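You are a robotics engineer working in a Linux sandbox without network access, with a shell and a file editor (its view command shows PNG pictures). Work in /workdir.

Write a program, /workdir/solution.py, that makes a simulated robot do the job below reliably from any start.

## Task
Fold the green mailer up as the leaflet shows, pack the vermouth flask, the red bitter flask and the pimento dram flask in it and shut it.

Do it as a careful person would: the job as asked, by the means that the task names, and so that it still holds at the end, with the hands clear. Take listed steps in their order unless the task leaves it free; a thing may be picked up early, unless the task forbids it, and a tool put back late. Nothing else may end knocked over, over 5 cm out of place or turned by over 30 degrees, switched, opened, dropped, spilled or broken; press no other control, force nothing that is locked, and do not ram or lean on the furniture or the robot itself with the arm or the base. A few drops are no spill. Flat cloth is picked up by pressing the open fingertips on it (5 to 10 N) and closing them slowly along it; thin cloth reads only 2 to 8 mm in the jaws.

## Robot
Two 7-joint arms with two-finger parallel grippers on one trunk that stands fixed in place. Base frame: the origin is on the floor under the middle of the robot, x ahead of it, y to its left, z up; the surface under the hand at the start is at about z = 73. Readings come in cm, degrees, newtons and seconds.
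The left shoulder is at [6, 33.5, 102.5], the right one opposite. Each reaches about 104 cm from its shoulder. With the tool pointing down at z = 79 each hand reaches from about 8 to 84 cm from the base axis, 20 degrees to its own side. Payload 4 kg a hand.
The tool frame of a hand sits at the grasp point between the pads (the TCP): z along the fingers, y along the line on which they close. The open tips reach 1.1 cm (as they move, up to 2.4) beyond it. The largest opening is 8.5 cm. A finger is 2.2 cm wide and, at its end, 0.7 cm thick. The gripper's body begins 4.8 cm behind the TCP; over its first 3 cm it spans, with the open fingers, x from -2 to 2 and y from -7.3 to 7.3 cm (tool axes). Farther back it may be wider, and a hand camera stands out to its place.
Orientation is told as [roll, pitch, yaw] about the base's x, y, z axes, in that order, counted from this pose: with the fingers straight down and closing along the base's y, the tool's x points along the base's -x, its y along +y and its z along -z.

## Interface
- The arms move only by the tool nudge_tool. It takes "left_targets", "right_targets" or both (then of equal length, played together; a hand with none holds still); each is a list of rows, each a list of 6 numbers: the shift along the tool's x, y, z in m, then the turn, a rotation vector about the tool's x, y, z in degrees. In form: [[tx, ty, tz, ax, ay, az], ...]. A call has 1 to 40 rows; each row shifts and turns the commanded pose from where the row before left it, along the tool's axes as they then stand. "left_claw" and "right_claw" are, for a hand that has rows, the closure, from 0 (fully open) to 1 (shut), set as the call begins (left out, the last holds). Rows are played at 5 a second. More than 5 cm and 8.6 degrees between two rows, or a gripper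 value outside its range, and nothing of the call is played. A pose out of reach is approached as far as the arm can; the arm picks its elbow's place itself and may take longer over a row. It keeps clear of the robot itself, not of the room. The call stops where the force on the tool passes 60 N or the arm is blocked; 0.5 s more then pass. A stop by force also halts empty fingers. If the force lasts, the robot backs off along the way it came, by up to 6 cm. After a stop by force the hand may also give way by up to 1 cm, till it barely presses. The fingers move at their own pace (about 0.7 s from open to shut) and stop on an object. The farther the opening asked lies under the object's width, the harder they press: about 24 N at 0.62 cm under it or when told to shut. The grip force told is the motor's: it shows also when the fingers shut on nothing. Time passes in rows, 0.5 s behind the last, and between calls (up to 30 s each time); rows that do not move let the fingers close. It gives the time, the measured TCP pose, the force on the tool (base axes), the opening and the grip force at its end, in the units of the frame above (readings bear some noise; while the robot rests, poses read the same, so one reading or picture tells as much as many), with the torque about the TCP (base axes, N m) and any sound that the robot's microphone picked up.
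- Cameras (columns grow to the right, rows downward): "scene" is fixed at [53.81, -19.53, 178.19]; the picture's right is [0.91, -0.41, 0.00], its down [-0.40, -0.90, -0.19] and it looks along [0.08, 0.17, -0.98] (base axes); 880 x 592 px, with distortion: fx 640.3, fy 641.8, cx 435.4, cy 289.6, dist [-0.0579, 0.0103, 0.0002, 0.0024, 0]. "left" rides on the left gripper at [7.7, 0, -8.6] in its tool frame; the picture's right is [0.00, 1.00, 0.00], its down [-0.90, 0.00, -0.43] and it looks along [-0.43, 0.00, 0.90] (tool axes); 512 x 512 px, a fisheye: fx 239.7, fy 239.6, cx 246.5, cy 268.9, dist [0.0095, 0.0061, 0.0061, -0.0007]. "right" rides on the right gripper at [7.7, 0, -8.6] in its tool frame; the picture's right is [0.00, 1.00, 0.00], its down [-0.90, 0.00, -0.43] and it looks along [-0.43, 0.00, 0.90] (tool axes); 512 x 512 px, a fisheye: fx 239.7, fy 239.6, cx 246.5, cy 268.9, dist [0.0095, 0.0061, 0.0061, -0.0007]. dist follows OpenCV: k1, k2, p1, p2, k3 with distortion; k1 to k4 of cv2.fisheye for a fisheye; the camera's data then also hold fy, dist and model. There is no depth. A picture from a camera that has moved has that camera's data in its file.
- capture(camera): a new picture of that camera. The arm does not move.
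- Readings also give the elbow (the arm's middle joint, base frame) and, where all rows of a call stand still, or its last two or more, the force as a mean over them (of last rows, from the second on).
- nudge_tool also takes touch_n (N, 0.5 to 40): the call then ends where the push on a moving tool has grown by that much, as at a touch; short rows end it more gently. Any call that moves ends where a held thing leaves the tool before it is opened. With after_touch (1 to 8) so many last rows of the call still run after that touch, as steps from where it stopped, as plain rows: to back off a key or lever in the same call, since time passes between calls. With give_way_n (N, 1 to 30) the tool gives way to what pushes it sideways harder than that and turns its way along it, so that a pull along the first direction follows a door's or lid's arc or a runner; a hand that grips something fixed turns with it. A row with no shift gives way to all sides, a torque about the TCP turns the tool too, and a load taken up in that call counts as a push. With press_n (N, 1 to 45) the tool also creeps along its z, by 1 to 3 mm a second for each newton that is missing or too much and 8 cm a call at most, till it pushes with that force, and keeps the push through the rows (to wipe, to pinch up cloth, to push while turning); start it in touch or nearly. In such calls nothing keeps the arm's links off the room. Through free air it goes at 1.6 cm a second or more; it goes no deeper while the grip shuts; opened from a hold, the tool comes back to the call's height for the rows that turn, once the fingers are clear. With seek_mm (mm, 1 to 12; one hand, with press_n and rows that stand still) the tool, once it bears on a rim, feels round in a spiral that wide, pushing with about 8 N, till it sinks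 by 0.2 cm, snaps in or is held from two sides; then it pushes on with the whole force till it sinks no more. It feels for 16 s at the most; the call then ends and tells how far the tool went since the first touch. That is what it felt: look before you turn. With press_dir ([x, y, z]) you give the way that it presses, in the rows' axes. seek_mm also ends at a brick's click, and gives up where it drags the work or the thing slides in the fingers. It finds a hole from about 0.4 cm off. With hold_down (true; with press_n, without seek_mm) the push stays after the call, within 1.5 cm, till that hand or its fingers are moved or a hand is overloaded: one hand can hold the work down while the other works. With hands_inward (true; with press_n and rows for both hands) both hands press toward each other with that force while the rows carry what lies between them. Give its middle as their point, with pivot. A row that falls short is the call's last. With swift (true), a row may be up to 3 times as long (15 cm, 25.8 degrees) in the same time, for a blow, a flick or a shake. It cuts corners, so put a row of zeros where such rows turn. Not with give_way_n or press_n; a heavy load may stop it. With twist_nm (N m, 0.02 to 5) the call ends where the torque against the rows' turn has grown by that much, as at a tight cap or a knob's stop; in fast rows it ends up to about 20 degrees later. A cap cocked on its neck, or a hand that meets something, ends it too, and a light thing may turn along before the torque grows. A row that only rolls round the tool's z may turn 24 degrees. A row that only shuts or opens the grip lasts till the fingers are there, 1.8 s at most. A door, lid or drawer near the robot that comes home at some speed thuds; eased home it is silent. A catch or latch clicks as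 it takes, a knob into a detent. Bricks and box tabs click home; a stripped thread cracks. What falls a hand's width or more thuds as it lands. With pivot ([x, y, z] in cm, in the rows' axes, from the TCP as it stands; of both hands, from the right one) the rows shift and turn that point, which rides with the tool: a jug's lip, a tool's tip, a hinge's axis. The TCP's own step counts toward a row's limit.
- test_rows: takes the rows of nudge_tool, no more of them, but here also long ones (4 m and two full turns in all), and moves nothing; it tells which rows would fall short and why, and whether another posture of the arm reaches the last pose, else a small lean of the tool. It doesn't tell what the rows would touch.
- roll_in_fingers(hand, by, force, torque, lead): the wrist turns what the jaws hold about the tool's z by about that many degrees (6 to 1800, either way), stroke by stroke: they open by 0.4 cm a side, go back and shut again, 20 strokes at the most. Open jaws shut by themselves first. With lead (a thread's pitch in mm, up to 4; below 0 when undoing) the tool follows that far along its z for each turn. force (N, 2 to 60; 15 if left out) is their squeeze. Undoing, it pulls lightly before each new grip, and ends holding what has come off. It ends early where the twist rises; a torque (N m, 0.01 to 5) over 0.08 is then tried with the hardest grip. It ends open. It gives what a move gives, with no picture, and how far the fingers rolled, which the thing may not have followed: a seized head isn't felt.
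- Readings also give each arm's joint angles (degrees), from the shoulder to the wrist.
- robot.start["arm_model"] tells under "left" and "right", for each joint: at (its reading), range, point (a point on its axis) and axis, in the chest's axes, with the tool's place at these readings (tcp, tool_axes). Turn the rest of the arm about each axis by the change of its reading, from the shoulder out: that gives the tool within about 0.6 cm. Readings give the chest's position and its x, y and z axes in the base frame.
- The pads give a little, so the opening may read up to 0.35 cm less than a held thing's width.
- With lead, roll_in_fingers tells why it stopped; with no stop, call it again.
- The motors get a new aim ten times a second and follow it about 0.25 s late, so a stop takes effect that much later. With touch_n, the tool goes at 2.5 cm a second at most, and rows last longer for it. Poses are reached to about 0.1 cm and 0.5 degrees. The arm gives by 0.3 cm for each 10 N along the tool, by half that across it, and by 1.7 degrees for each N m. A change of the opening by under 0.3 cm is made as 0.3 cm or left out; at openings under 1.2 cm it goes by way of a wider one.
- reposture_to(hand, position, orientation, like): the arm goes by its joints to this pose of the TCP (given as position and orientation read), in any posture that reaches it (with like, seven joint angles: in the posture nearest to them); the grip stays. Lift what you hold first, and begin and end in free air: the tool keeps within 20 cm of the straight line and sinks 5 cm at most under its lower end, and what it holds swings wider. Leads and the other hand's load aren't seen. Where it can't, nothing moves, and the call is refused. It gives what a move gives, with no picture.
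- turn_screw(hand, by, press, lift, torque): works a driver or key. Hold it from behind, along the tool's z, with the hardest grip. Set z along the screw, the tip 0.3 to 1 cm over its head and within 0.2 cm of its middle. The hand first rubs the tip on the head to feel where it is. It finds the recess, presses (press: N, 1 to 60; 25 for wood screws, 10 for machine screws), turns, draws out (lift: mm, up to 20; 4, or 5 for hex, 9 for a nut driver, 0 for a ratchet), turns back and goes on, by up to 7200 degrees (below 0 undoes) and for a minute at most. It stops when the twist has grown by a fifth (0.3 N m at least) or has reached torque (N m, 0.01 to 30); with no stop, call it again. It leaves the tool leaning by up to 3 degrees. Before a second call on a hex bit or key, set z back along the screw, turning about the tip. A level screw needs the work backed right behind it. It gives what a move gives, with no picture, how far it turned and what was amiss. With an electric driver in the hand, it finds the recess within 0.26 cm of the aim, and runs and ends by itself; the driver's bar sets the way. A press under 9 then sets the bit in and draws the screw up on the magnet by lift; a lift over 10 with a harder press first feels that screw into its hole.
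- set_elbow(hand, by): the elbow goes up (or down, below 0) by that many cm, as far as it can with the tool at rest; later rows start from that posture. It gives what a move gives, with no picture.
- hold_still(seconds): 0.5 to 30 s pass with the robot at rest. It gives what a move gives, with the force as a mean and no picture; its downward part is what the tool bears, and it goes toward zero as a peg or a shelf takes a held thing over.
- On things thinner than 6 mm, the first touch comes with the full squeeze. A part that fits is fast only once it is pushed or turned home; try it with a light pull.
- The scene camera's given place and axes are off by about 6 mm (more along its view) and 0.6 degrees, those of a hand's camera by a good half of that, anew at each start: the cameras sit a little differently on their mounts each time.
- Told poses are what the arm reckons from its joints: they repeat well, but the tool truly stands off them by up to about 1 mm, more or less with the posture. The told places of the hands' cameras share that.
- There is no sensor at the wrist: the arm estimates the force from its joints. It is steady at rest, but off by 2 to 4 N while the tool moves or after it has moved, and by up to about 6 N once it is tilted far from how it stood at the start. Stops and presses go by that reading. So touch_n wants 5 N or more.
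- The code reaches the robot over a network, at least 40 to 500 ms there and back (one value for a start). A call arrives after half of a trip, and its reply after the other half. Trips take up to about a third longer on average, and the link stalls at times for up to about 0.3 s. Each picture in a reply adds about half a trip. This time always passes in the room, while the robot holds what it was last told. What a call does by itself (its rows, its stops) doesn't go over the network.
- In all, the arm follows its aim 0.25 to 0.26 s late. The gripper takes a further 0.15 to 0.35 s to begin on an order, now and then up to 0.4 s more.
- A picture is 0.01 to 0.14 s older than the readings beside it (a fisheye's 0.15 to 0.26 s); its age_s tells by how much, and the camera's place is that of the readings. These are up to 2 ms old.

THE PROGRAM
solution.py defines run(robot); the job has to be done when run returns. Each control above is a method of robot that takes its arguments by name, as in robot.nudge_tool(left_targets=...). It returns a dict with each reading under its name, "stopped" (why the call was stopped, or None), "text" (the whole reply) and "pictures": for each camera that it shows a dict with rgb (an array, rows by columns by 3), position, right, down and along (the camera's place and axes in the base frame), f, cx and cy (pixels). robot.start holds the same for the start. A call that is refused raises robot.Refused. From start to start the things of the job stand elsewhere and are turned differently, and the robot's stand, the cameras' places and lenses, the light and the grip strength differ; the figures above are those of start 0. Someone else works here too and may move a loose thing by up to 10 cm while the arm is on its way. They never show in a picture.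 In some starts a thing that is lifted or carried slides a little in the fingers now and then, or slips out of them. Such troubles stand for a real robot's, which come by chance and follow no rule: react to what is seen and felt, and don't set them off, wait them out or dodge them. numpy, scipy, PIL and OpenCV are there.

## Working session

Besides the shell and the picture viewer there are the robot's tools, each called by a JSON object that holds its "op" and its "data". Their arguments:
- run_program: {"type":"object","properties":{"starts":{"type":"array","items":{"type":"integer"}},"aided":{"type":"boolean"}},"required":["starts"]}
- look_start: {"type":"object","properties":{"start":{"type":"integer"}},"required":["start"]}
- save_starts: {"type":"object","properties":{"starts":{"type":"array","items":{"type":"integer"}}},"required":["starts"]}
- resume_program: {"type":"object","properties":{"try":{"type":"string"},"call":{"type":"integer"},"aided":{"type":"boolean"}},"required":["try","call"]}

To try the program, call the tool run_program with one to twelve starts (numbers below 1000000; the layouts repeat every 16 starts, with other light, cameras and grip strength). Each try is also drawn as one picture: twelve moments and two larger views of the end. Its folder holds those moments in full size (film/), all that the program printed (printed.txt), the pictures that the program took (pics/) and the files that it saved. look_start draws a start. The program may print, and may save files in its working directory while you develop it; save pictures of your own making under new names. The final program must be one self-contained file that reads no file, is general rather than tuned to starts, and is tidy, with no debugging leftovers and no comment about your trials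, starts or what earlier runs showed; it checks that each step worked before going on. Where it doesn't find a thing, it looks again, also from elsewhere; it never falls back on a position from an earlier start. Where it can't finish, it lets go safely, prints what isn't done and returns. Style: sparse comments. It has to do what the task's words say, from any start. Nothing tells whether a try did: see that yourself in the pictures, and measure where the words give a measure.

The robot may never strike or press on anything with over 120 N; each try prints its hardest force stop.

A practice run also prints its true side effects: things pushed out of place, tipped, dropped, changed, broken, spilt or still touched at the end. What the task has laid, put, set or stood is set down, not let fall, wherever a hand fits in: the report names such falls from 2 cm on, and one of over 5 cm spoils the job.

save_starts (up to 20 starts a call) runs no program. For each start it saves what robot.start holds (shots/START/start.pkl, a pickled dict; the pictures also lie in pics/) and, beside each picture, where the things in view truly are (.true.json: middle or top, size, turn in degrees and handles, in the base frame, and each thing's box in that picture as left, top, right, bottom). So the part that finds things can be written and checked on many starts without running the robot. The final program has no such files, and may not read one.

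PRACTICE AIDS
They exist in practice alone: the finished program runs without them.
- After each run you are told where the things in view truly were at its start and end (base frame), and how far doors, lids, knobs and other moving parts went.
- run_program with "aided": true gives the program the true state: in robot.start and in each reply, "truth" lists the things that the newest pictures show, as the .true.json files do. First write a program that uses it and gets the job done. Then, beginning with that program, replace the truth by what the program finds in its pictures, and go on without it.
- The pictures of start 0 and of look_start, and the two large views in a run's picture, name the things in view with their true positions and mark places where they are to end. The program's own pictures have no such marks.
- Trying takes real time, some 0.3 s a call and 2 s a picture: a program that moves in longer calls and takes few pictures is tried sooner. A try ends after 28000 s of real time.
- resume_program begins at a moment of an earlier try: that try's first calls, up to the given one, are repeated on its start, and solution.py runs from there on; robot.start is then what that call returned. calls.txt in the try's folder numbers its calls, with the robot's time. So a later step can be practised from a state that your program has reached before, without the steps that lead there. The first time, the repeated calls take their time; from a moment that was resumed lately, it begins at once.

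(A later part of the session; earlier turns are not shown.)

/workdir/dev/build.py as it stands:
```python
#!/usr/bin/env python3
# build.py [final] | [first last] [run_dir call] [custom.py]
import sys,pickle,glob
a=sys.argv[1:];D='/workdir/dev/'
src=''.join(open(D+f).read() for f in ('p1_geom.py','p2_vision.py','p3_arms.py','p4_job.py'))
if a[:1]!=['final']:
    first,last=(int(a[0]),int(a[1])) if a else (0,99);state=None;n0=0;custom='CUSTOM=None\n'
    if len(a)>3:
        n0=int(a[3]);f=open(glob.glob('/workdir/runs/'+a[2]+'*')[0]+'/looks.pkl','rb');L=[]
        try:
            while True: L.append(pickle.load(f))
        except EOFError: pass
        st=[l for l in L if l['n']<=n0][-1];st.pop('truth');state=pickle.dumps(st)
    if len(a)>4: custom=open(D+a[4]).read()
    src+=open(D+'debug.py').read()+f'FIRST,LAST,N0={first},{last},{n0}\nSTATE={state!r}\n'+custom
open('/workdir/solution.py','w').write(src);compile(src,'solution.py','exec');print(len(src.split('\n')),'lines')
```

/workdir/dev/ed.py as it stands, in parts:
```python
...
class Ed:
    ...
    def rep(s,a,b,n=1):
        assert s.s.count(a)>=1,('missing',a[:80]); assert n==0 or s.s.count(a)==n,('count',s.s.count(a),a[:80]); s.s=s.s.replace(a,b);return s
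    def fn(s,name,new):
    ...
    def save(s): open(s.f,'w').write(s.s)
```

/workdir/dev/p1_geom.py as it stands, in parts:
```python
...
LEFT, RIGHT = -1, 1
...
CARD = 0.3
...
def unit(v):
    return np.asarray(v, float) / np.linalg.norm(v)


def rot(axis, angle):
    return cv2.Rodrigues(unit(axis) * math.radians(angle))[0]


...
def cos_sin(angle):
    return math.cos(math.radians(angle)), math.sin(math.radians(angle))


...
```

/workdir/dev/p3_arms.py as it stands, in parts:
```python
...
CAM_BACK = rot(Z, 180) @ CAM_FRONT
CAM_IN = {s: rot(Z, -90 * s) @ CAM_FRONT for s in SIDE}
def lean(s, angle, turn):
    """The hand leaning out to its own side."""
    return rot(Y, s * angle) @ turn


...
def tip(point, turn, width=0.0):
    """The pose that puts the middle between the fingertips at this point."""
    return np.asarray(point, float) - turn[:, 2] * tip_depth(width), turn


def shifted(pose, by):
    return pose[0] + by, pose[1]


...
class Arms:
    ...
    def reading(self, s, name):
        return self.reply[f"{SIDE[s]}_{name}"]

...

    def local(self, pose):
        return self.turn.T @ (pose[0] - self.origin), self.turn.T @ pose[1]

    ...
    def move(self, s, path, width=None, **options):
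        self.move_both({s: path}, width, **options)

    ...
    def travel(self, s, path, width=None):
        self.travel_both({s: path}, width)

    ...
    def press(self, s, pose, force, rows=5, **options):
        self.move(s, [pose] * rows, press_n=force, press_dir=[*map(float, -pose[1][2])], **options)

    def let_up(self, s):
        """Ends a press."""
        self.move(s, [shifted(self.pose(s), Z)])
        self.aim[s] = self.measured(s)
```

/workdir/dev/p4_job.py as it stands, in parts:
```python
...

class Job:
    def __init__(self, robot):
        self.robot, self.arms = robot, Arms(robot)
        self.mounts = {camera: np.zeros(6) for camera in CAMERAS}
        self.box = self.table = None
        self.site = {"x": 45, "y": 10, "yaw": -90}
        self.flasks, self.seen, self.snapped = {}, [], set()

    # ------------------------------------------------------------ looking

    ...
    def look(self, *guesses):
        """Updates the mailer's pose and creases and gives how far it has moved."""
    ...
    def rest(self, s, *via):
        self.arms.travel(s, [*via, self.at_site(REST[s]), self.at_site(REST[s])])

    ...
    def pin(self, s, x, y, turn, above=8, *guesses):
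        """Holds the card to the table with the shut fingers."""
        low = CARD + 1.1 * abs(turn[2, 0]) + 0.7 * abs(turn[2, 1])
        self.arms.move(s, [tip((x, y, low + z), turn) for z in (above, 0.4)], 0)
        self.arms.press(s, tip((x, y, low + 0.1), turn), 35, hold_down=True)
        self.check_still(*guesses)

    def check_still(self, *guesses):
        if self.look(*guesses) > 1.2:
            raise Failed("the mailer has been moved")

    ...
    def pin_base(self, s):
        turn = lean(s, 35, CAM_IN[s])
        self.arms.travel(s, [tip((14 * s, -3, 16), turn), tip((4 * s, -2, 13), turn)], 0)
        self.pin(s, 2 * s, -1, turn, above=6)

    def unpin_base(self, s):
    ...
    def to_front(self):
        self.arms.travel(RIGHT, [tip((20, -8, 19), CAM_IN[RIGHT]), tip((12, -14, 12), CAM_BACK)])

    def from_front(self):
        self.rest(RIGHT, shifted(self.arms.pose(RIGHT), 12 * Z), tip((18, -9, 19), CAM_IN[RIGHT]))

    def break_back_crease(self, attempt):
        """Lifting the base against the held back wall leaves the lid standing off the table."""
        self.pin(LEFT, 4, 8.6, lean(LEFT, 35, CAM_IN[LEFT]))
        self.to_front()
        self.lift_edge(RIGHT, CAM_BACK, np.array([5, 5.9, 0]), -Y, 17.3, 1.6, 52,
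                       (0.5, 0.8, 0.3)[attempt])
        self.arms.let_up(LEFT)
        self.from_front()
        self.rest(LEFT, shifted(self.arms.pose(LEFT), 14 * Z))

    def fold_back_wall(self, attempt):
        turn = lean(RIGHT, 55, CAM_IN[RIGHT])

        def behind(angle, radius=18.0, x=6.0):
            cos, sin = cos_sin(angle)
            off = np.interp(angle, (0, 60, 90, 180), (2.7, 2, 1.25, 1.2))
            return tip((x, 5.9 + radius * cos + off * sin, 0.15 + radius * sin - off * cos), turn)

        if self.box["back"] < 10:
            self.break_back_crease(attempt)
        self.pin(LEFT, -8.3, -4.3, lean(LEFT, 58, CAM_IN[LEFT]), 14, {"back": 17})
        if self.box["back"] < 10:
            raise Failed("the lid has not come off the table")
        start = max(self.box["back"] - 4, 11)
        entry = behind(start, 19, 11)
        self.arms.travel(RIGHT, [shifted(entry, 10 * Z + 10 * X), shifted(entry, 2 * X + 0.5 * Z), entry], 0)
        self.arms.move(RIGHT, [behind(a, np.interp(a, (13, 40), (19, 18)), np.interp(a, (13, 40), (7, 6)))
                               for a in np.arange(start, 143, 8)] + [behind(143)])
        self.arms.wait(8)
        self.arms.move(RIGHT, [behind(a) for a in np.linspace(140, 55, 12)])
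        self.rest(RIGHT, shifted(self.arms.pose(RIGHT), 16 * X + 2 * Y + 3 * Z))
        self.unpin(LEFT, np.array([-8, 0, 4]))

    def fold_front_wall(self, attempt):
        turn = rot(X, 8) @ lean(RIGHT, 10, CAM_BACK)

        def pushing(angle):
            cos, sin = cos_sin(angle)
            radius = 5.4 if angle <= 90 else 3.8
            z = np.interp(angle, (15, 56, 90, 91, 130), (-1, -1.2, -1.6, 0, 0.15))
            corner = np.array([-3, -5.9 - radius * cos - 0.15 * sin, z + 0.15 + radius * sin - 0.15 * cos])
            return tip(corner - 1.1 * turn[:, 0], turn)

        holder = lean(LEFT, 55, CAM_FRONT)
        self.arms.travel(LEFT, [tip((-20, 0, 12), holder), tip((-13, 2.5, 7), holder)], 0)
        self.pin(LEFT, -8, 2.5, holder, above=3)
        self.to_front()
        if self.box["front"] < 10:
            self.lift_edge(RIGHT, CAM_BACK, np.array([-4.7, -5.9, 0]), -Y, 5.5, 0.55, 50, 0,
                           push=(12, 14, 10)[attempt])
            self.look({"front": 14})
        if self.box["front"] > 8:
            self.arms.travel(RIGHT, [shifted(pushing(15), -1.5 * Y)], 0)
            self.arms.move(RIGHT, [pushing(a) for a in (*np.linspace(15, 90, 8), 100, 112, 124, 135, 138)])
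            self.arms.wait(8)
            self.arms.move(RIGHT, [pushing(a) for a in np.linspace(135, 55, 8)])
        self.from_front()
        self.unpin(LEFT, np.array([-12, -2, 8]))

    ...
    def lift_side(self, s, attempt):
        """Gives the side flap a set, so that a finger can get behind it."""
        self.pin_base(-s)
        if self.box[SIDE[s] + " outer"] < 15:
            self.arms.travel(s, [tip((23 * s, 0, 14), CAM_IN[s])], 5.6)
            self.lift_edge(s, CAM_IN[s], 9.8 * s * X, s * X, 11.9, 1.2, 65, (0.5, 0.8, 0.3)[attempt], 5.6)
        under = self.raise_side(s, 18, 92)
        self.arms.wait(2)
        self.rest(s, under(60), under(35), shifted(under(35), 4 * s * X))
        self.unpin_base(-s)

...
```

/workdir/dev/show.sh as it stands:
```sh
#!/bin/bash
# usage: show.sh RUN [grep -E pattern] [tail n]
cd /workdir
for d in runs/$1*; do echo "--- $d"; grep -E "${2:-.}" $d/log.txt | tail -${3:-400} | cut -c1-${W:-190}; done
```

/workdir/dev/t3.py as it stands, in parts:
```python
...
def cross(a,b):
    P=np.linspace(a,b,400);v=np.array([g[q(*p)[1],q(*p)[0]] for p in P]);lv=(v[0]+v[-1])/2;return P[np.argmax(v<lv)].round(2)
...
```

```bash
cd /workdir; dev/show.sh 048
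```

```text
--- runs/048_start15
65 to_front:1109 r 12.0,-14.0,14.4 f1,-1,-1 w0.0 | box(41.9,15.7,73.2 y-91 t0) V(49.9,-30.6,74.1 y149 t0) R(35.5,-25.7,74.1 y79 t0) P(40.4,-17.0,74.1 y-90 t0) 
>> variant -0.05 0.5 1.6 0
66 CUSTOM:1551 r 4.8,-13.3,4.1 f0,-1,-1 w5.0 |  
67 CUSTOM:1552 r 4.9,-12.8,2.1 f2,-1,-1 w5.0 |  
68 CUSTOM:1556 r 5.3,-12.5,2.8 f2,-1,0 w5.0 |  
69 CUSTOM:1557 r 5.3,-14.0,3.4 f1,-1,-1 w5.0 |  
## look n=72 t=114 sup 0.97 err -0.03,-0.10,0.3 
>> variant -0.2 0.5 1.6 0
73 CUSTOM:1551 r 4.9,-13.3,4.2 f1,-1,-1 w5.0 |  
74 CUSTOM:1552 r 4.8,-12.8,2.0 f0,-3,2 w5.0 |  
75 CUSTOM:1556 r 5.4,-12.6,2.8 f2,-2,3 w5.0 |  
76 CUSTOM:1557 r 5.5,-14.0,3.2 f1,-2,1 w5.0 |  
## look n=79 t=121 sup 0.97 err -0.12,-0.11,0.3 
>> variant -0.05 0.8 1.6 0
80 CUSTOM:1551 r 5.0,-13.2,4.2 f2,-2,-1 w5.0 |  
81 CUSTOM:1552 r 4.9,-12.8,2.1 f1,-1,1 w5.0 |  
82 CUSTOM:1556 r 5.2,-12.9,2.8 f-0,-7,0 w5.0 | F=2 B=5 box(42.1,15.7,73.6 y-91 t5) 
83 CUSTOM:1557 r 5.4,-13.9,3.4 f1,1,-0 w5.0 | B=-0 box(42.0,15.7,73.2 y-91 t0) 
## look n=86 t=128 sup 0.97 err -0.04,-0.11,0.3 
>> variant -0.2 0.8 1.6 0
87 CUSTOM:1551 r 4.9,-13.3,4.1 f2,-3,-0 w5.0 |  
88 CUSTOM:1552 r 4.8,-12.8,2.1 f0,-2,0 w5.0 |  
89 CUSTOM:1556 r 5.3,-12.9,2.8 f-0,-10,4 w5.1 | B=6 box(42.1,15.6,73.7 y-91 t6) 
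90 CUSTOM:1557 r 5.4,-13.8,3.3 f1,1,-1 w5.0 | B=-0 box(42.1,15.6,73.2 y-91 t0) 
## look n=93 t=135 sup 0.97 err -0.09,-0.03,0.4 
>> variant -0.05 0.3 1.6 0
94 CUSTOM:1551 r 4.9,-13.2,4.1 f0,-0,-2 w5.0 |  
95 CUSTOM:1552 r 4.9,-12.7,2.1 f1,-1,1 w5.0 |  
96 CUSTOM:1556 r 5.4,-12.6,2.8 f1,-0,-2 w5.0 |  
97 CUSTOM:1557 r 5.5,-14.0,3.4 f1,-2,0 w5.0 |  
## look n=100 t=142 sup 0.97 err -0.08,-0.04,0.4 
>> variant -0.2 0.3 1.6 0
101 CUSTOM:1551 r 5.0,-13.2,4.1 f0,-0,-2 w5.0 |  
102 CUSTOM:1552 r 4.9,-12.7,2.0 f0,-3,1 w5.0 |  
103 CUSTOM:1556 r 5.5,-12.6,2.8 f2,-3,4 w5.0 |  
104 CUSTOM:1557 r 5.5,-14.1,3.2 f2,-1,1 w5.0 |  
## look n=107 t=148 sup 0.97 err -0.09,-0.06,0.4 
>> variant -0.05 0 1.6 10
108 CUSTOM:1551 r 4.9,-13.3,4.1 f1,-0,-0 w5.0 |  
109 CUSTOM:1552 r 4.9,-12.8,2.1 f1,0,-1 w5.0 |  
110 CUSTOM:1555 r 5.4,-12.4,2.8 f-2,-9,-1 w5.0 | B=5 box(42.2,15.6,73.7 y-91 t5) 
111 CUSTOM:1557 r 5.5,-13.3,3.3 f1,-1,-1 w5.0 | B=-0 box(42.1,15.6,73.2 y-91 t0) 
## look n=114 t=155 sup 0.96 err -0.03,-0.08,0.5 
>> variant -0.2 0 1.6 10
115 CUSTOM:1551 r 5.1,-12.6,4.1 f1,-1,-1 w5.0 |  
116 CUSTOM:1552 r 4.9,-12.8,2.0 f1,-1,1 w5.0 |  
117 CUSTOM:1555 r 5.5,-12.5,2.8 f3,-8,4 w5.1 | B=6 box(42.2,15.6,73.7 y-91 t6) 
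118 CUSTOM:1557 r 5.5,-13.4,3.3 f2,-0,1 w5.0 | B=-0 box(42.2,15.6,73.2 y-91 t0) 
## look n=121 t=162 sup 0.97 err -0.12,-0.10,0.6 
==== END at 121
```

```bash
cd /workdir; cat dev/ed.py; for d in runs/046*; do echo "--- $d"; grep -E "lift_edge:110[0-9]" $d/log.txt | sed -n '3,$p' | grep -v 1106 | cut -c1-140; grep ">>" $d/log.txt | grep -v -E "lid_angle|\{" | cut -c1-120; done
```

```text
import re
class Ed:
    def __init__(s,f): s.f='/workdir/dev/'+f;s.s=open(s.f).read()
    def rep(s,a,b,n=1):
        assert s.s.count(a)>=1,('missing',a[:80]); assert n==0 or s.s.count(a)==n,('count',s.s.count(a),a[:80]); s.s=s.s.replace(a,b);return s
    def fn(s,name,new):
        m=re.search(r'^( *)def '+name+r'\(.*?(?=^\1(?:def|class|#) |^\S|\Z)',s.s,re.S|re.M) if False else None
        L=s.s.split('\n');i=[k for k,l in enumerate(L) if re.match(r'(    )?def '+name+r'\(',l)];assert len(i)==1,(name,i);i=i[0]
        ind=len(L[i])-len(L[i].lstrip());j=i+1
        while j<len(L) and (not L[j].strip() or len(L[j])-len(L[j].lstrip())>ind): j+=1
        k=j
        while not L[k-1].strip(): k-=1
        if new: L[i:k]=new.strip('\n').split('\n')
        else: L[i:j]=[]
        s.s='\n'.join(L);return s
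    def save(s): open(s.f,'w').write(s.s)
--- runs/046_start1
105 lift_edge:1100 r -4.8,-11.3,4.4 f0,-14,2 w5.1 | F=38 box(43.2,13.6,73.1 y-89 t0) 
171 lift_edge:1103 r 16.0,-0.0,11.2 f2,-2,0 w5.6 | ro=57 rt=9 ri=8 
241 lift_edge:1103 l -16.1,-0.0,11.1 f-3,2,0 w5.6 | lo=57 lt=9 li=8 
--- runs/046_start10
105 lift_edge:1100 r -4.6,-11.1,4.4 f2,-12,1 w5.1 | F=40 box(42.5,12.8,73.1 y-82 t0) 
171 lift_edge:1103 r 15.9,0.0,11.2 f2,-0,-1 w5.7 | ro=57 rt=10 ri=9 
241 lift_edge:1103 l -15.9,0.0,11.2 f-2,-1,-0 w5.6 | lo=54 lt=15 li=11 
--- runs/046_start11
165 lift_edge:1103 r 16.0,-0.0,11.3 f3,1,1 w5.6 | ro=54 rt=14 ri=9 
225 lift_edge:1103 l -16.0,-0.1,11.2 f0,-2,2 w5.6 | lo=58 lt=9 li=8 
--- runs/046_start12
109 lift_edge:1100 r -4.8,-10.8,4.7 f1,-11,3 w5.1 | F=45 box(42.9,15.9,73.1 y-90 t0) 
175 lift_edge:1103 r 15.9,0.1,11.3 f2,-0,1 w5.7 | ro=58 rt=9 ri=8 
245 lift_edge:1103 l -15.9,-0.0,11.2 f-1,-0,-1 w5.6 | lo=58 lt=9 li=8 
>> vermouth flask: the flask is not in the jaws
--- runs/046_start13
88 lift_edge:1100 r -4.6,-11.4,4.3 f1,-13,1 w5.1 | F=37 box(44.5,12.2,73.2 y-84 t0) 
154 lift_edge:1103 r 16.1,-0.0,11.2 f1,-0,-1 w5.6 | ro=58 rt=8 ri=8 
214 lift_edge:1103 l -15.9,-0.0,11.2 f-3,1,-3 w5.6 | lo=58 lt=9 li=8 
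--- runs/046_start15
>> fold the back wall up: the lid has not come off the table
>> fold the back wall up: the mailer is not seen as expected
>> fold the back wall up: the mailer is not seen as expected
--- runs/046_start2
95 lift_edge:1100 r -4.9,-11.3,4.5 f1,-12,1 w5.1 | F=40 box(43.4,13.6,73.1 y-90 t0) 
161 lift_edge:1103 r 16.0,-0.0,11.2 f2,-1,-1 w5.6 | ro=58 rt=9 ri=8 
220 lift_edge:1103 l -16.0,-0.0,11.1 f-2,-0,1 w5.6 | lo=56 lt=10 li=9 
--- runs/046_start3
>> fold the back wall up: the lid has not come off the table
>> fold the back wall up: the mailer is not seen as expected
>> fold the back wall up: the mailer is not seen as expected
--- runs/046_start4
131 lift_edge:1100 r -4.7,-10.4,4.7 f0,-7,2 w5.0 | F=50 box(38.7,18.0,73.1 y-87 t0) 
197 lift_edge:1103 r 15.9,0.1,11.2 f0,0,0 w5.6 | ro=58 rt=9 ri=8 
264 lift_edge:1103 l -16.0,0.0,11.2 f-3,-0,0 w5.6 | lo=56 lt=10 li=9 
--- runs/046_start5
85 lift_edge:1100 r -4.7,-10.7,4.4 f1,-8,3 w5.1 | F=46 box(40.3,15.8,73.1 y-86 t0) 
151 lift_edge:1103 r 15.9,-0.0,11.2 f2,2,-0 w5.7 | ro=57 rt=9 ri=8 
211 lift_edge:1103 l -15.9,0.1,11.2 f-1,1,-0 w5.7 | lo=57 lt=9 li=8 
--- runs/046_start6
98 lift_edge:1100 r -4.7,-10.2,4.5 f-0,-8,0 w5.0 | F=49 box(43.4,14.0,73.1 y-79 t0) 
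164 lift_edge:1103 r 16.1,-0.0,11.2 f3,2,-0 w5.6 | ro=56 rt=9 ri=9 
223 lift_edge:1103 l -16.0,-0.0,11.1 f-2,-1,0 w5.7 | lo=56 lt=12 li=10 
>> vermouth flask: the flask is not in the jaws
--- runs/046_start7
109 lift_edge:1100 r -4.9,-10.9,4.7 f3,-11,4 w5.1 | F=44 box(41.6,18.1,73.1 y-88 t0) 
175 lift_edge:1103 r 16.0,-0.1,11.1 f3,-1,-0 w5.6 | ro=58 rt=8 ri=8 
245 lift_edge:1103 l -15.9,-0.2,11.1 f-2,-1,1 w5.6 | lo=50 lt=21 li=10 
```

```bash
cd /workdir/dev; cat > /tmp/e.py <<'EOF'
import sys; sys.path.insert(0,'/workdir/dev')
from ed import Ed
e=Ed('p4_job.py')
e.rep('''class Job:
    def __init__''','''class Edge:
    """The free edge of a flat flap. One fingertip rubs it up by first, the other slips under it."""

    LOW = -0.05

    def __init__(self, turn, crease, out, length, first, width=5.0):
        self.turn, self.crease, self.out = turn, np.array(crease), out
        self.length, self.first, self.width = length, first, width

    def pose(self, height, rubber, under, tilt=0):
        """From the edge's height, and each fingertip's height and depth past the edge."""
        along, span = np.cross(Z, self.out), self.width + 0.7
        reach, slope = math.sqrt(self.length**2 - height**2), math.tan(math.radians(tilt))
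        a, b = (self.crease + self.out * (reach - depth - (height - z) * slope) + Z * z + along * side * span / 2
                for side, (z, depth) in ((-1, rubber), (1, under)))
        y, z = unit(b - a), rot(along, tilt) @ -Z
        z = unit(z - y * (z @ y))
        y *= np.sign(y @ self.turn[:, 1])
        x = np.cross(y, z)
        return tip((a + b) / 2 + 1.1 * x * np.sign(x @ self.out), np.column_stack([x, y, z]), self.width)

    def beside(self, *places):
        return [self.pose(0, (z, depth), (z, depth - 0.4)) for z, depth in places]

    def rubbing(self, bite):
        path = [self.pose(0, (self.LOW, bite), (self.LOW, -0.4))] * 3
        return path + [self.pose(z, (z, bite), (self.LOW, -0.4)) for z in self.first * np.array([0.5, 1, 1])]

    def lifting(self, top, bite, push):
        first = self.first
        path = [self.pose(first, (first, a), (self.LOW, b)) for a, b in ((bite, 0), (bite, push), (-0.3, push))]
        for angle in np.linspace(math.degrees(math.asin(first / self.length)), top, 11)[1:]:
            height = self.length * cos_sin(angle)[1]
            z = height - np.interp(angle, (25, 45), (first, max(first, 1.3)))
            depth = push * np.interp(angle, (15, 35), (1, 0.2))
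            path.append(self.pose(height, (z, np.interp(angle, (15, 30), (-0.3, depth))), (z, depth),
                                  np.interp(z, (0.1, 1.2), (0, 15))))
        return path

    def lowering(self, top):
        return [self.pose(z, (z - 1.3, 0), (z - 1.3, 0), 15)
                for z in self.length * np.sin(np.radians(np.linspace(top, 17, 4)[1:]))]


class Job:
    def __init__''')
e.fn('lift_edge','''
    def reach_edge(self, s, edge, above=6):
        self.arms.travel(s, edge.beside((above, -0.5), (2, -0.5)), edge.width)
        self.arms.move(s, edge.beside((0.4, -0.5), (edge.LOW, -0.3), (edge.LOW, 0)))

    def lift_edge(self, s, edge, top, bites):
        """Lifts a flap so far, rubbing harder if its edge slips off the fingertip."""
        arms = self.arms
        for bite in bites:
            self.reach_edge(s, edge, 6 if bite == bites[0] else 2)
            idle = arms.force(s)
            arms.move(s, edge.rubbing(bite))
            if (arms.force(s) - idle) @ edge.out > 2.5 or bite == bites[-1]:
                break
            arms.move(s, [shifted(arms.pose(s), 1.5 * edge.out + Z)])
        arms.move(s, edge.lifting(top, bite, 0.5))
        path = edge.lowering(top)
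        arms.travel(s, path + [shifted(path[-1], 3 * edge.out)])
''')
e.fn('break_back_crease','''
    def break_back_crease(self):
        """Lifting the base against the held back wall leaves the lid standing off the table."""
        self.hold(LEFT, 4, 8.6, lean(LEFT, 35, CAM_IN[LEFT]))
        if self.box["back"] < 3:
            self.check_still()
        self.to_front()
        self.lift_edge(RIGHT, Edge(CAM_BACK, (5, 5.9, 0), -Y, 17.3, 1.6), 52, (0.8, 1.05, 0.65))
        self.arms.let_up(LEFT)
        self.from_front()
        self.rest(LEFT, shifted(self.arms.pose(LEFT), 14 * Z))

    def break_front_crease(self, force):
        arms, edge = self.arms, Edge(CAM_BACK, (-4.7, -5.9, 0), -Y, 5.5, 0.55)
        self.reach_edge(RIGHT, edge)
        arms.move(RIGHT, edge.rubbing(0) + edge.lifting(50, 0, 0),
                  press_n=force, press_dir=[*map(float, edge.turn.T @ Y)])
        arms.travel(RIGHT, [arms.pose(RIGHT), shifted(arms.pose(RIGHT), -3 * Y)])
        self.look({"front": 14})
''')
e.rep("self.break_back_crease(attempt)","self.break_back_crease()")
e.rep('''            self.lift_edge(RIGHT, CAM_BACK, np.array([-4.7, -5.9, 0]), -Y, 5.5, 0.55, 50, 0,
                           push=(12, 14, 10)[attempt])
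            self.look({"front": 14})
''','''            self.break_front_crease((12, 14, 10)[attempt])
''')
e.rep('''            self.lift_edge(s, CAM_IN[s], 9.8 * s * X, s * X, 11.9, 1.2, 65, (0.5, 0.8, 0.3)[attempt], 5.6)
''','''            self.lift_edge(s, Edge(CAM_IN[s], 9.8 * s * X, s * X, 11.9, 1.2, 5.6), 65, (0.55, 0.8, 1.05))
''')
e.fn('pin','''
    def hold(self, s, x, y, turn, above=8):
        """Holds the card to the table with the shut fingers."""
        low = CARD + 1.1 * abs(turn[2, 0]) + 0.7 * abs(turn[2, 1])
        self.arms.move(s, [tip((x, y, low + z), turn) for z in (above, 0.4)], 0)
        self.arms.press(s, tip((x, y, low + 0.1), turn), 35, hold_down=True)
''')
e.rep("        self.pin(s, 2 * s, -1, turn, above=6)\n","        self.hold(s, 2 * s, -1, turn, above=6)\n        self.check_still()\n")
e.rep('''        self.pin(LEFT, -8.3, -4.3, lean(LEFT, 58, CAM_IN[LEFT]), 14, {"back": 17})
''','''        self.hold(LEFT, -8.3, -4.3, lean(LEFT, 58, CAM_IN[LEFT]), above=14)
        self.check_still({"back": 17})
''')
e.rep("        self.pin(LEFT, -8, 2.5, holder, above=3)\n","        self.hold(LEFT, -8, 2.5, holder, above=3)\n        self.check_still()\n")
e.save()
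a=Ed('p3_arms.py')
a.rep('''    def local(self, pose):''','''    def force(self, s):
        return self.turn.T @ self.reading(s, "ft_force")

    def local(self, pose):''').save()
EOF
python3 /tmp/e.py; grep -n "self.pin(" p4_job.py; cd ..; dev/build.py 1 2 046_start15 59
```

```text
1574 lines
```

{"op": "resume_program", "data": {"try": "046_start15", "call": 59, "aided": true}}

```text
start 15: the program ran to its end; ended at 168 s after 29 calls; force stops 0; side effects: none; picture: runs/049_start15/film.png
truly, at the start (base frame, cm): green mailer middle [35.5, 15.2, 73.1], turned -101.0 degrees; vermouth flask middle [49.9, -30.6, 74.1], turned 149.0 degrees; green mailer inside top [35.9, 15.1, 73.3], turned -101.0 degrees; red bitter flask middle [35.5, -25.7, 74.1], turned 79.0 degrees; pimento dram flask middle [39.6, -14.8, 74.1], turned -65.0 degrees; green mailer back wall middle [44.0, 13.5, 73.1], turned to -0.0 degrees (shut 90.0, open 0.0); green mailer lid middle [52.3, 11.8, 73.1], turned to -0.0 degrees (shut 90.0, open 0.0); green mailer right back ear middle [41.5, 1.7, 73.1], turned to 0.0 degrees (shut 90.0, open 0.0); green mailer right lid wing middle [50.4, 1.3, 73.1], turned to 0.0 degrees (shut 90.0, open 0.0); green mailer left back ear middle [46.2, 25.4, 73.1], turned to 0.0 degrees (shut 90.0, open 0.0); green mailer right outer wall middle [33.1, 2.8, 73.1], turned to -0.0 degrees (shut 90.0, open 0.0); green mailer left lid wing middle [54.6, 22.3, 73.1], turned to 0.0 degrees (shut 90.0, open 0.0); green mailer tuck flap middle [60.3, 10.2, 73.1], turned to -0.0 degrees (shut 90.0, open 0.0); green mailer right wall top middle [32.5, -0.2, 73.1], turned to 0.0 degrees (shut 90.0, open 0.0); green mailer left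 outer wall middle [38.0, 27.5, 73.1], turned to -0.0 degrees (shut 90.0, open 0.0); green mailer front wall middle [27.1, 16.9, 73.1], turned to 0.0 degrees (shut 90.0, open 0.0)
truly, at the end (base frame, cm): green mailer middle [41.9, 15.9, 73.1], turned -91.0 degrees; vermouth flask middle [49.9, -30.6, 74.1], turned 149.0 degrees; green mailer inside top [42.3, 15.9, 73.3], turned -91.0 degrees; red bitter flask middle [35.5, -25.7, 74.1], turned 79.0 degrees; pimento dram flask middle [40.4, -17.0, 74.1], turned -90.0 degrees; green mailer right lid wing middle [50.0, 5.0, 84.3], turned to 0.2 degrees (shut 90.0, open 0.0); green mailer left lid wing middle [50.5, 26.4, 84.3], turned to 0.1 degrees (shut 90.0, open 0.0); green mailer left inner wall middle [42.3, 34.6, 73.2], turned to 0.0 degrees (shut 90.0, open 0.0); green mailer right inner wall middle [41.5, -2.9, 73.2], turned to 0.0 degrees (shut 90.0, open 0.0); green mailer left wall top middle [42.2, 31.5, 73.2], turned to -0.0 degrees (shut 90.0, open 0.0); green mailer right wall top middle [41.5, 0.2, 73.2], turned to -0.0 degrees (shut 90.0, open 0.0); green mailer right back ear middle [48.2, 3.6, 75.7], turned to -1.4 degrees (shut 90.0, open 0.0); green mailer left back ear middle [48.7, 27.8, 75.7], turned to -1.4 degrees (shut 90.0, open 0.0); green mailer left outer wall middle [42.1, 28.5, 73.2], turned to 0.2 degrees (shut 90.0, open 0.0); green mailer right outer wall middle [41.6, 3.3, 73.2], turned to 0.1 degrees (shut 90.0, open 0.0); green mailer left front ear middle [33.6, 28.1, 73.2], turned to 0.1 degrees (shut 90.0, open 0.0)
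truly, parts that move: green mailer back wall turns from 90 (shut) to 0 (open) degrees: -0 at the start, -0 to 135 on the way, 77.2 at the end; green mailer lid turns from 90 (shut) to 0 (open) degrees: -0 at the start, -0.2 to 10.6 on the way, 1.3 at the end; green mailer right back ear turns from 90 (shut) to 0 (open) degrees: 0 at the start, -1.4 to 0.3 on the way, -1.4 at the end; green mailer right lid wing turns from 90 (shut) to 0 (open) degrees: 0 at the start, 0 to 0.2 on the way, 0.2 at the end; green mailer left back ear turns from 90 (shut) to 0 (open) degrees: 0 at the start, -1.5 to 0 on the way, -1.4 at the end; green mailer right outer wall turns from 90 (shut) to 0 (open) degrees: -0 at the start, -0 to 3.5 on the way, 0.1 at the end; green mailer left lid wing turns from 90 (shut) to 0 (open) degrees: 0 at the start, 0 to 0.1 on the way, 0.1 at the end; green mailer tuck flap turns from 90 (shut) to 0 (open) degrees: -0 at the start, -0 to 1.1 on the way, 1.1 at the end
```

```bash
cd /workdir; dev/show.sh 049;  dev/build.py 1 3 046_start15 83
```

```text
--- runs/049_start15
==== step 1 from call 59 [-86, 80, -106, 111, 39, 70, 163] [-42, 40, -78, 131, 25, 7, 140]
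60 hold:846 l 2.8,8.7,3.4 f1,-1,-1 w0.0 | box(41.9,15.7,73.2 y-91 t0) V(49.9,-30.6,74.1 y149 t0) R(35.5,-25.7,74.1 y79 t0) P(40.4,-17.0,74.1 y-90 t0) 
61 hold:847 l 2.6,8.6,2.8 f-4,-8,36 w0.0 |  
## look n=64 t=99 sup 0.98 err -0.01,-0.08,0.2 
65 to_front:1137 r 11.9,-14.1,14.5 f2,-1,-1 w0.0 |  
66 reach_edge:1119 r 4.9,-13.3,4.1 f1,-0,-0 w5.0 |  
67 reach_edge:1120 r 4.9,-12.8,2.1 f1,0,-1 w5.0 |  
68 lift_edge:1128 r 5.2,-12.9,2.8 f1,-7,-2 w5.0 | F=1 B=5 box(42.0,15.7,73.6 y-91 t5) 
69 lift_edge:1132 r 5.0,-6.0,13.9 f2,-4,-1 w5.0 | F=6 B=50 lo=3 ro=3 box(44.2,15.6,77.7 y-91 t50) 
70 lift_edge:1134 r 5.0,-15.0,5.6 f2,-1,1 w5.0 | F=1 B=18 box(42.4,15.7,75.0 y-91 t18) 
71 break_back_crease:1149 l 2.6,8.8,2.8 f-0,-3,13 w0.0 |  
72 from_front:1140 r 21.3,-2.0,22.7 f2,-1,2 w5.0 |  
73 break_back_crease:1151 l -21.9,-2.7,22.0 f2,-1,-2 w0.0 |  
74 hold:846 l -10.4,-4.2,2.9 f2,-1,-3 w0.0 | B=17 box(42.0,15.7,73.2 y-91 t0) 
75 hold:847 l -10.4,-4.3,2.4 f-3,-2,35 w0.0 |  
## look n=78 t=135 sup 0.90 err -0.02,-0.09,0.2 B 17/17
79 fold_back_wall:1177 r 13.0,24.9,3.2 f2,-1,1 w0.0 |  
80 fold_back_wall:1178 r 7.9,-7.8,13.4 f2,0,2 w0.0 | B=135 L=11 T=1 
81 fold_back_wall:1180 |  
82 fold_back_wall:1181 r 7.9,17.9,15.1 f2,-1,1 w0.0 | B=77 L=1 
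83 fold_back_wall:1182 r 21.4,-2.2,22.7 f3,-1,0 w0.0 |  
84 unpin:854 l -10.4,-4.3,2.4 f-2,-2,10 w0.0 |  
85 unpin:855 l -21.9,-2.7,22.3 f2,-1,-2 w0.0 | ro=0 box(41.9,15.9,73.1 y-91 t0) 
## look n=88 t=166 sup 0.98 err -0.05,-0.12,0.0 B 78/?
==== END at 88
1574 lines
```

{"op": "resume_program", "data": {"try": "046_start15", "call": 83, "aided": true}}

```text
start 15: the program ran to its end; ended at 263 s after 43 calls; force stops 0; side effects: none; picture: runs/050_start15/film.png
truly, at the start (base frame, cm): green mailer middle [35.5, 15.2, 73.1], turned -101.0 degrees; vermouth flask middle [49.9, -30.6, 74.1], turned 149.0 degrees; green mailer inside top [35.9, 15.1, 73.3], turned -101.0 degrees; red bitter flask middle [35.5, -25.7, 74.1], turned 79.0 degrees; pimento dram flask middle [39.6, -14.8, 74.1], turned -65.0 degrees; green mailer back wall middle [44.0, 13.5, 73.1], turned to -0.0 degrees (shut 90.0, open 0.0); green mailer lid middle [52.3, 11.8, 73.1], turned to -0.0 degrees (shut 90.0, open 0.0); green mailer right back ear middle [41.5, 1.7, 73.1], turned to 0.0 degrees (shut 90.0, open 0.0); green mailer right lid wing middle [50.4, 1.3, 73.1], turned to 0.0 degrees (shut 90.0, open 0.0); green mailer left back ear middle [46.2, 25.4, 73.1], turned to 0.0 degrees (shut 90.0, open 0.0); green mailer right outer wall middle [33.1, 2.8, 73.1], turned to -0.0 degrees (shut 90.0, open 0.0); green mailer left lid wing middle [54.6, 22.3, 73.1], turned to 0.0 degrees (shut 90.0, open 0.0); green mailer tuck flap middle [60.3, 10.2, 73.1], turned to -0.0 degrees (shut 90.0, open 0.0); green mailer right wall top middle [32.5, -0.2, 73.1], turned to 0.0 degrees (shut 90.0, open 0.0); green mailer left outer wall middle [38.0, 27.5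, 73.1], turned to -0.0 degrees (shut 90.0, open 0.0); green mailer front wall middle [27.1, 16.9, 73.1], turned to 0.0 degrees (shut 90.0, open 0.0)
truly, at the end (base frame, cm): green mailer middle [41.4, 17.5, 73.1], turned -91.0 degrees; vermouth flask middle [49.9, -30.6, 74.1], turned 149.0 degrees; green mailer inside top [41.8, 17.5, 73.3], turned -91.0 degrees; red bitter flask middle [35.5, -25.7, 74.1], turned 79.0 degrees; pimento dram flask middle [40.4, -17.0, 74.1], turned -90.0 degrees; green mailer left lid wing middle [49.9, 28.1, 84.3], turned to 0.1 degrees (shut 90.0, open 0.0); green mailer right lid wing middle [49.7, 6.7, 84.3], turned to 0.2 degrees (shut 90.0, open 0.0); green mailer left front ear middle [35.1, 29.7, 75.7], turned to 0.0 degrees (shut 90.0, open 0.0); green mailer left inner wall middle [41.7, 36.2, 73.2], turned to 0.0 degrees (shut 90.0, open 0.0); green mailer left wall top middle [41.6, 33.2, 73.2], turned to -0.0 degrees (shut 90.0, open 0.0); green mailer left back ear middle [48.1, 29.5, 75.7], turned to -1.3 degrees (shut 90.0, open 0.0); green mailer right inner wall middle [41.2, -1.2, 73.2], turned to 0.0 degrees (shut 90.0, open 0.0); green mailer left outer wall middle [41.6, 30.1, 73.2], turned to 0.1 degrees (shut 90.0, open 0.0); green mailer right front ear middle [34.7, 5.5, 75.7], turned to -0.0 degrees (shut 90.0, open 0.0); green mailer tuck flap middle [51.4, 17.4, 92.1], turned to 1.1 degrees (shut 90.0, open 0.0); green mailer right wall top middle [41.2, 1.8, 73.2], turned to -0.0 degrees (shut 90.0, open 0.0)
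truly, parts that move: green mailer back wall turns from 90 (shut) to 0 (open) degrees: -0 at the start, -0 to 135.3 on the way, 77.2 at the end; green mailer lid turns from 90 (shut) to 0 (open) degrees: -0 at the start, -0.2 to 10.6 on the way, 1.2 at the end; green mailer right back ear turns from 90 (shut) to 0 (open) degrees: 0 at the start, -1.3 to 0.4 on the way, -1.3 at the end; green mailer right lid wing turns from 90 (shut) to 0 (open) degrees: 0 at the start, 0 to 0.2 on the way, 0.2 at the end; green mailer left back ear turns from 90 (shut) to 0 (open) degrees: 0 at the start, -2 to 0.1 on the way, -1.3 at the end; green mailer right outer wall turns from 90 (shut) to 0 (open) degrees: -0 at the start, -0 to 4 on the way, 0 at the end; green mailer left lid wing turns from 90 (shut) to 0 (open) degrees: 0 at the start, 0 to 0.1 on the way, 0.1 at the end; green mailer tuck flap turns from 90 (shut) to 0 (open) degrees: -0 at the start, -0 to 1.1 on the way, 1.1 at the end
```

```bash
cd /workdir; dev/show.sh 050
```

```text
--- runs/050_start15
==== step 1 from call 83 [-87, 81, -107, 112, 40, 70, 160] [-42, 39, -77, 130, 10, 8, 156]
84 hold:846 l 2.6,8.5,3.2 f0,-0,-2 w0.0 | F=10 B=7 box(41.6,17.0,73.4 y-91 t2) V(49.9,-30.6,74.1 y149 t0) R(35.5,-25.7,74.1 y79 t0) P(40.4,-17.0,74.1 y-90 t0) 
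85 hold:847 l 2.6,8.5,2.8 f-6,-8,36 w0.0 | box(41.6,17.0,73.9 y-91 t8) 
86 to_front:1137 r 12.0,-14.1,14.5 f1,-1,-1 w5.0 |  
87 reach_edge:1119 r 4.9,-13.2,4.1 f0,-2,-2 w5.0 |  
88 reach_edge:1120 r 5.0,-12.8,2.1 f0,1,0 w5.0 |  
89 lift_edge:1128 r 5.3,-12.5,2.8 f-0,-2,-0 w5.0 | F=11 B=10 
90 lift_edge:1132 r 5.0,-5.8,13.8 f2,-2,-2 w5.0 | F=18 B=46 lo=3 ro=4 box(43.5,16.9,77.4 y-91 t46) 
91 lift_edge:1134 r 5.1,-14.9,5.5 f1,-2,-2 w5.0 | F=12 B=16 box(41.9,17.0,74.8 y-91 t16) 
92 break_back_crease:1149 l 2.6,8.6,2.8 f-4,-3,13 w0.0 |  
93 from_front:1140 r 22.7,-1.7,22.5 f1,1,2 w5.0 |  
94 break_back_crease:1151 l -20.6,-2.3,22.0 f2,-1,-2 w0.0 | ro=1 
95 hold:846 l -10.3,-4.3,2.9 f2,-2,-3 w0.0 | B=16 lo=1 box(41.6,17.0,73.2 y-91 t0) 
96 hold:847 l -10.3,-4.3,2.4 f-2,-2,35 w0.0 |  
## look n=99 t=186 sup 0.81 err 0.04,-0.10,0.4 F 0/12 B 16/16
100 fold_back_wall:1177 r 13.0,24.9,2.6 f2,-1,0 w0.0 |  
101 fold_back_wall:1178 r 8.0,-7.9,13.3 f2,1,2 w0.0 | B=135 L=11 T=1 
102 fold_back_wall:1180 |  
103 fold_back_wall:1181 r 7.9,17.7,15.1 f1,-1,-0 w0.0 | B=78 L=1 
104 fold_back_wall:1182 r 22.6,-1.9,22.7 f3,-2,-1 w0.0 |  
105 unpin:854 l -10.3,-4.4,2.5 f-0,-3,12 w0.0 |  
106 unpin:855 l -20.7,-2.3,22.3 f1,-2,-2 w0.0 |  
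## look n=109 t=218 sup 0.96 err 0.11,-0.02,0.4 B 78/?
==== step 2 from call 109 [-87, 80, -105, 113, 40, 68, 162] [-42, 39, -77, 130, 12, 8, 154]
110 fold_front_wall:1196 l -14.9,2.5,8.2 f0,-1,-3 w0.0 |  
111 hold:846 l -9.9,2.6,2.7 f1,-1,-1 w0.0 |  
112 hold:847 l -10.0,2.6,2.1 f-1,-5,35 w0.0 |  
## look n=115 t=227 sup 0.94 err -0.06,-0.05,0.4 
116 to_front:1137 r 11.9,-14.1,14.4 f1,-1,-1 w0.0 |  
117 fold_front_wall:1203 r -2.7,-14.0,2.6 f3,-1,0 w0.0 |  
118 fold_front_wall:1204 r -2.7,-4.7,5.5 f2,-5,2 w0.0 | F=129 
119 fold_front_wall:1205 |  
120 fold_front_wall:1206 r -2.6,-10.4,5.5 f1,-0,0 w0.0 | F=76 
121 from_front:1140 r 22.7,-1.8,22.7 f4,-1,0 w0.0 |  
122 unpin:854 l -10.0,2.8,2.1 f1,-2,14 w0.0 |  
123 unpin:855 l -20.4,-2.0,22.1 f0,-0,-2 w0.0 | box(41.4,17.5,73.1 y-91 t0) 
## look n=126 t=262 sup 0.98 err -0.03,-0.04,0.4 F 77/?
==== END at 126
```

```bash
cd /workdir; cp dev/p4_job.py dev/p4_job.v050; for k in 6 12; do echo "--- $k"; grep -n -B14 -A22 "not in the jaws" runs/046_start$k/log.txt | cut -c1-170; done
```

```text
--- 6
217-260 snap_tabs:1283 l -9.4,0.0,8.1 f-1,-1,8 w0.0 |  
218-261 finish_side:1294 l -20.7,1.3,22.3 f0,-2,-2 w0.0 |  
219-262 unpin:808 r 3.5,-0.9,2.8 f4,-1,17 w0.0 |  
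220-263 unpin:809 r 21.9,-6.3,21.8 f2,2,0 w0.0 |  
221-## look n=266 t=486 sup 0.97 err 0.05,-0.20,0.6 B 89/89 lo 89/90 lt 52/93 li 64/86
222-==== step 7 from call 266 [-82, 80, -105, 114, 42, 65, 157] [-47, 52, -86, 128, 52, 18, 120]
223-267 pack:1055 r 18.0,-2.9,16.4 f-2,3,-1 w0.0 |  
224-268 packed:1045 r -0.0,-1.1,13.4 f-0,1,-1 w8.5 |  
225->> {}
226-270 pack:1065 r 26.6,-2.0,13.4 f-2,3,-1 w8.5 |  
227-271 take:932 r 38.9,-4.6,10.0 f0,0,-1 w6.6 |  
228-273 take:942 r 38.9,-4.7,5.2 f-1,2,-1 w6.6 | V(52.2,-27.1,74.1 y-90 t0) 
229-274 take:943 r 38.9,-4.7,3.0 f0,0,-2 w6.6 |  
230-275 take:944 r 38.9,-4.7,3.0 f0,1,-2 w0.0 |  
231:>> vermouth flask: the flask is not in the jaws
232-276 withdraw:769 r 38.9,-4.7,10.0 f-1,2,0 w0.0 |  
233-277 withdraw:773 r 38.8,-4.7,25.0 f-1,2,-3 w0.0 |  
234-278 rest_upright:757 r 19.9,-7.7,24.4 f-2,2,0 w0.0 |  
235-279 rest_upright:758 r 21.9,-6.5,22.7 f-1,3,3 w0.0 |  
236-## look n=282 t=509 sup 0.97 err 0.04,-0.19,0.5 
237-283 stand_up:753 r 21.9,-6.5,22.7 f1,2,-0 w0.0 |  
238-287 take:932 r 42.1,0.4,10.0 f-0,-0,-1 w6.6 |  
239-289 take:942 r 41.8,0.3,5.1 f-1,4,-3 w6.6 |  
240-290 take:943 r 41.7,0.3,2.9 f0,3,0 w6.6 |  
241-291 take:944 r 41.7,0.2,3.0 f-2,3,-0 w4.0 g26 | V(52.2,-27.0,74.1 y-93 t0) 
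242-292 lift_flask:965 r 41.8,0.3,6.1 f0,2,-2 w4.0 g26 | V(52.2,-27.0,77.3 y-93 t0) 
243-293 stow:1027 r 26.4,-2.5,6.2 f0,1,-2 w4.0 g26 | V(46.7,-12.3,77.3 y-80 t0) 
244-## look n=296 t=524 sup 0.97 err 0.01,-0.18,0.5 
245-298 stow:1030 r -3.9,-0.7,5.3 f-1,2,-2 w4.0 g26 | V(42.8,17.9,76.5 y-80 t0) 
246-299 set_down:972 r -3.9,-0.6,3.3 f-1,1,1 w4.0 g26 | V(42.9,17.9,74.4 y-80 t0) TOUCH
247-300 set_down:980 r -3.9,-0.6,3.3 f-1,1,1 w4.4 |  
248-301 set_down:981 r -3.9,-0.6,13.2 f-2,2,1 w4.4 |  
249-302 packed:1045 r -0.0,-1.0,13.4 f-1,3,-1 w8.5 |  
250->> {'vermouth': -3.8}
251-304 pack:1065 r 26.6,-2.1,13.3 f-1,1,-2 w8.5 |  
252-305 take:932 r 33.2,-16.8,9.9 f-1,3,-1 w6.6 |  
253-307 take:942 r 33.4,-16.5,5.1 f-1,2,1 w6.6 |  
--- 12
233-283 snap_tabs:1283 l -9.4,0.1,8.1 f0,-3,12 w0.0 |  
234-284 finish_side:1294 l -21.5,-3.7,22.2 f0,-1,-0 w0.0 |  
235-285 unpin:808 r 3.6,-1.0,2.8 f2,-3,16 w0.0 |  
236-286 unpin:809 r 21.7,-3.6,21.9 f0,2,-0 w0.0 | box(42.9,16.2,73.1 y-90 t0) 
237-## look n=289 t=561 sup 0.97 err 0.17,-0.15,-0.1 B 89/? lo 90/90 lt 52/93 li 64/87
238-==== step 7 from call 289 [-86, 82, -107, 112, 42, 70, 159] [-41, 46, -82, 130, 57, 12, 109]
239-290 pack:1055 r 18.0,-3.0,16.4 f1,-0,1 w0.0 |  
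240-291 packed:1045 r 0.1,-1.0,13.5 f-0,-1,-1 w8.5 |  
241->> {}
242-293 pack:1065 r 26.6,-1.9,13.4 f-1,-0,-1 w8.5 |  
243-294 take:932 r 35.0,-2.5,10.0 f2,-0,1 w6.6 |  
244-296 take:942 r 35.5,-2.4,5.2 f-1,-2,0 w6.6 | V(42.7,-14.0,74.1 y146 t0) 
245-297 take:943 r 35.5,-2.3,3.0 f-0,-1,0 w6.6 |  
246-298 take:944 r 35.5,-2.3,3.1 f-0,-1,0 w0.0 |  
247:>> vermouth flask: the flask is not in the jaws
248-299 withdraw:769 r 35.5,-2.3,10.1 f1,1,0 w0.0 |  
249-300 withdraw:773 r 35.5,-2.3,25.0 f1,1,0 w0.0 |  
250-301 rest_upright:757 r 20.0,-4.9,24.3 f1,-0,-1 w0.0 |  
251-302 rest_upright:758 r 21.7,-3.4,22.5 f-1,0,2 w0.0 |  
252-## look n=305 t=592 sup 0.97 err 0.17,-0.12,-0.1 
253-306 stand_up:753 r 21.8,-3.3,22.6 f0,1,-2 w0.0 |  
254-310 take:932 r 29.6,0.1,10.0 f0,-1,0 w6.6 |  
255-312 take:942 r 29.7,0.0,5.2 f0,-1,0 w6.6 |  
256-313 take:943 r 29.7,0.0,3.0 f-1,1,1 w6.6 |  
257-314 take:944 r 29.7,0.0,3.0 f-1,1,2 w4.0 g36 |  
258-315 lift_flask:965 r 29.8,0.1,6.2 f-0,-1,-1 w4.0 g36 | V(42.8,-14.1,77.3 y145 t0) 
259-316 stow:1027 r 26.5,-2.6,6.1 f-1,-0,0 w4.0 g36 | V(40.9,-10.4,77.2 y-90 t0) 
260-## look n=319 t=614 sup 0.96 err 0.17,-0.11,-0.2 
261-321 stow:1030 r -3.7,-0.3,5.1 f0,0,0 w4.0 g36 | V(43.2,19.8,76.2 y-90 t0) 
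262-322 set_down:972 r -3.8,-0.4,3.4 f0,1,1 w4.0 g36 | V(43.1,19.9,74.4 y-90 t1) TOUCH
263-323 set_down:980 r -3.8,-0.4,3.4 f-0,2,0 w4.4 |  
264-324 set_down:981 r -3.8,-0.4,13.4 f1,-1,0 w4.4 |  
265-325 packed:1045 r 0.0,-1.0,13.3 f0,-0,1 w8.5 |  
266->> {'vermouth': -3.8}
267-327 pack:1065 r 26.6,-2.1,13.3 f-0,-0,1 w8.5 |  
268-328 take:932 r 27.1,18.1,9.9 f0,0,0 w6.6 |  
269-330 take:942 r 27.0,18.6,5.2 f-2,1,1 w6.6 |  
```

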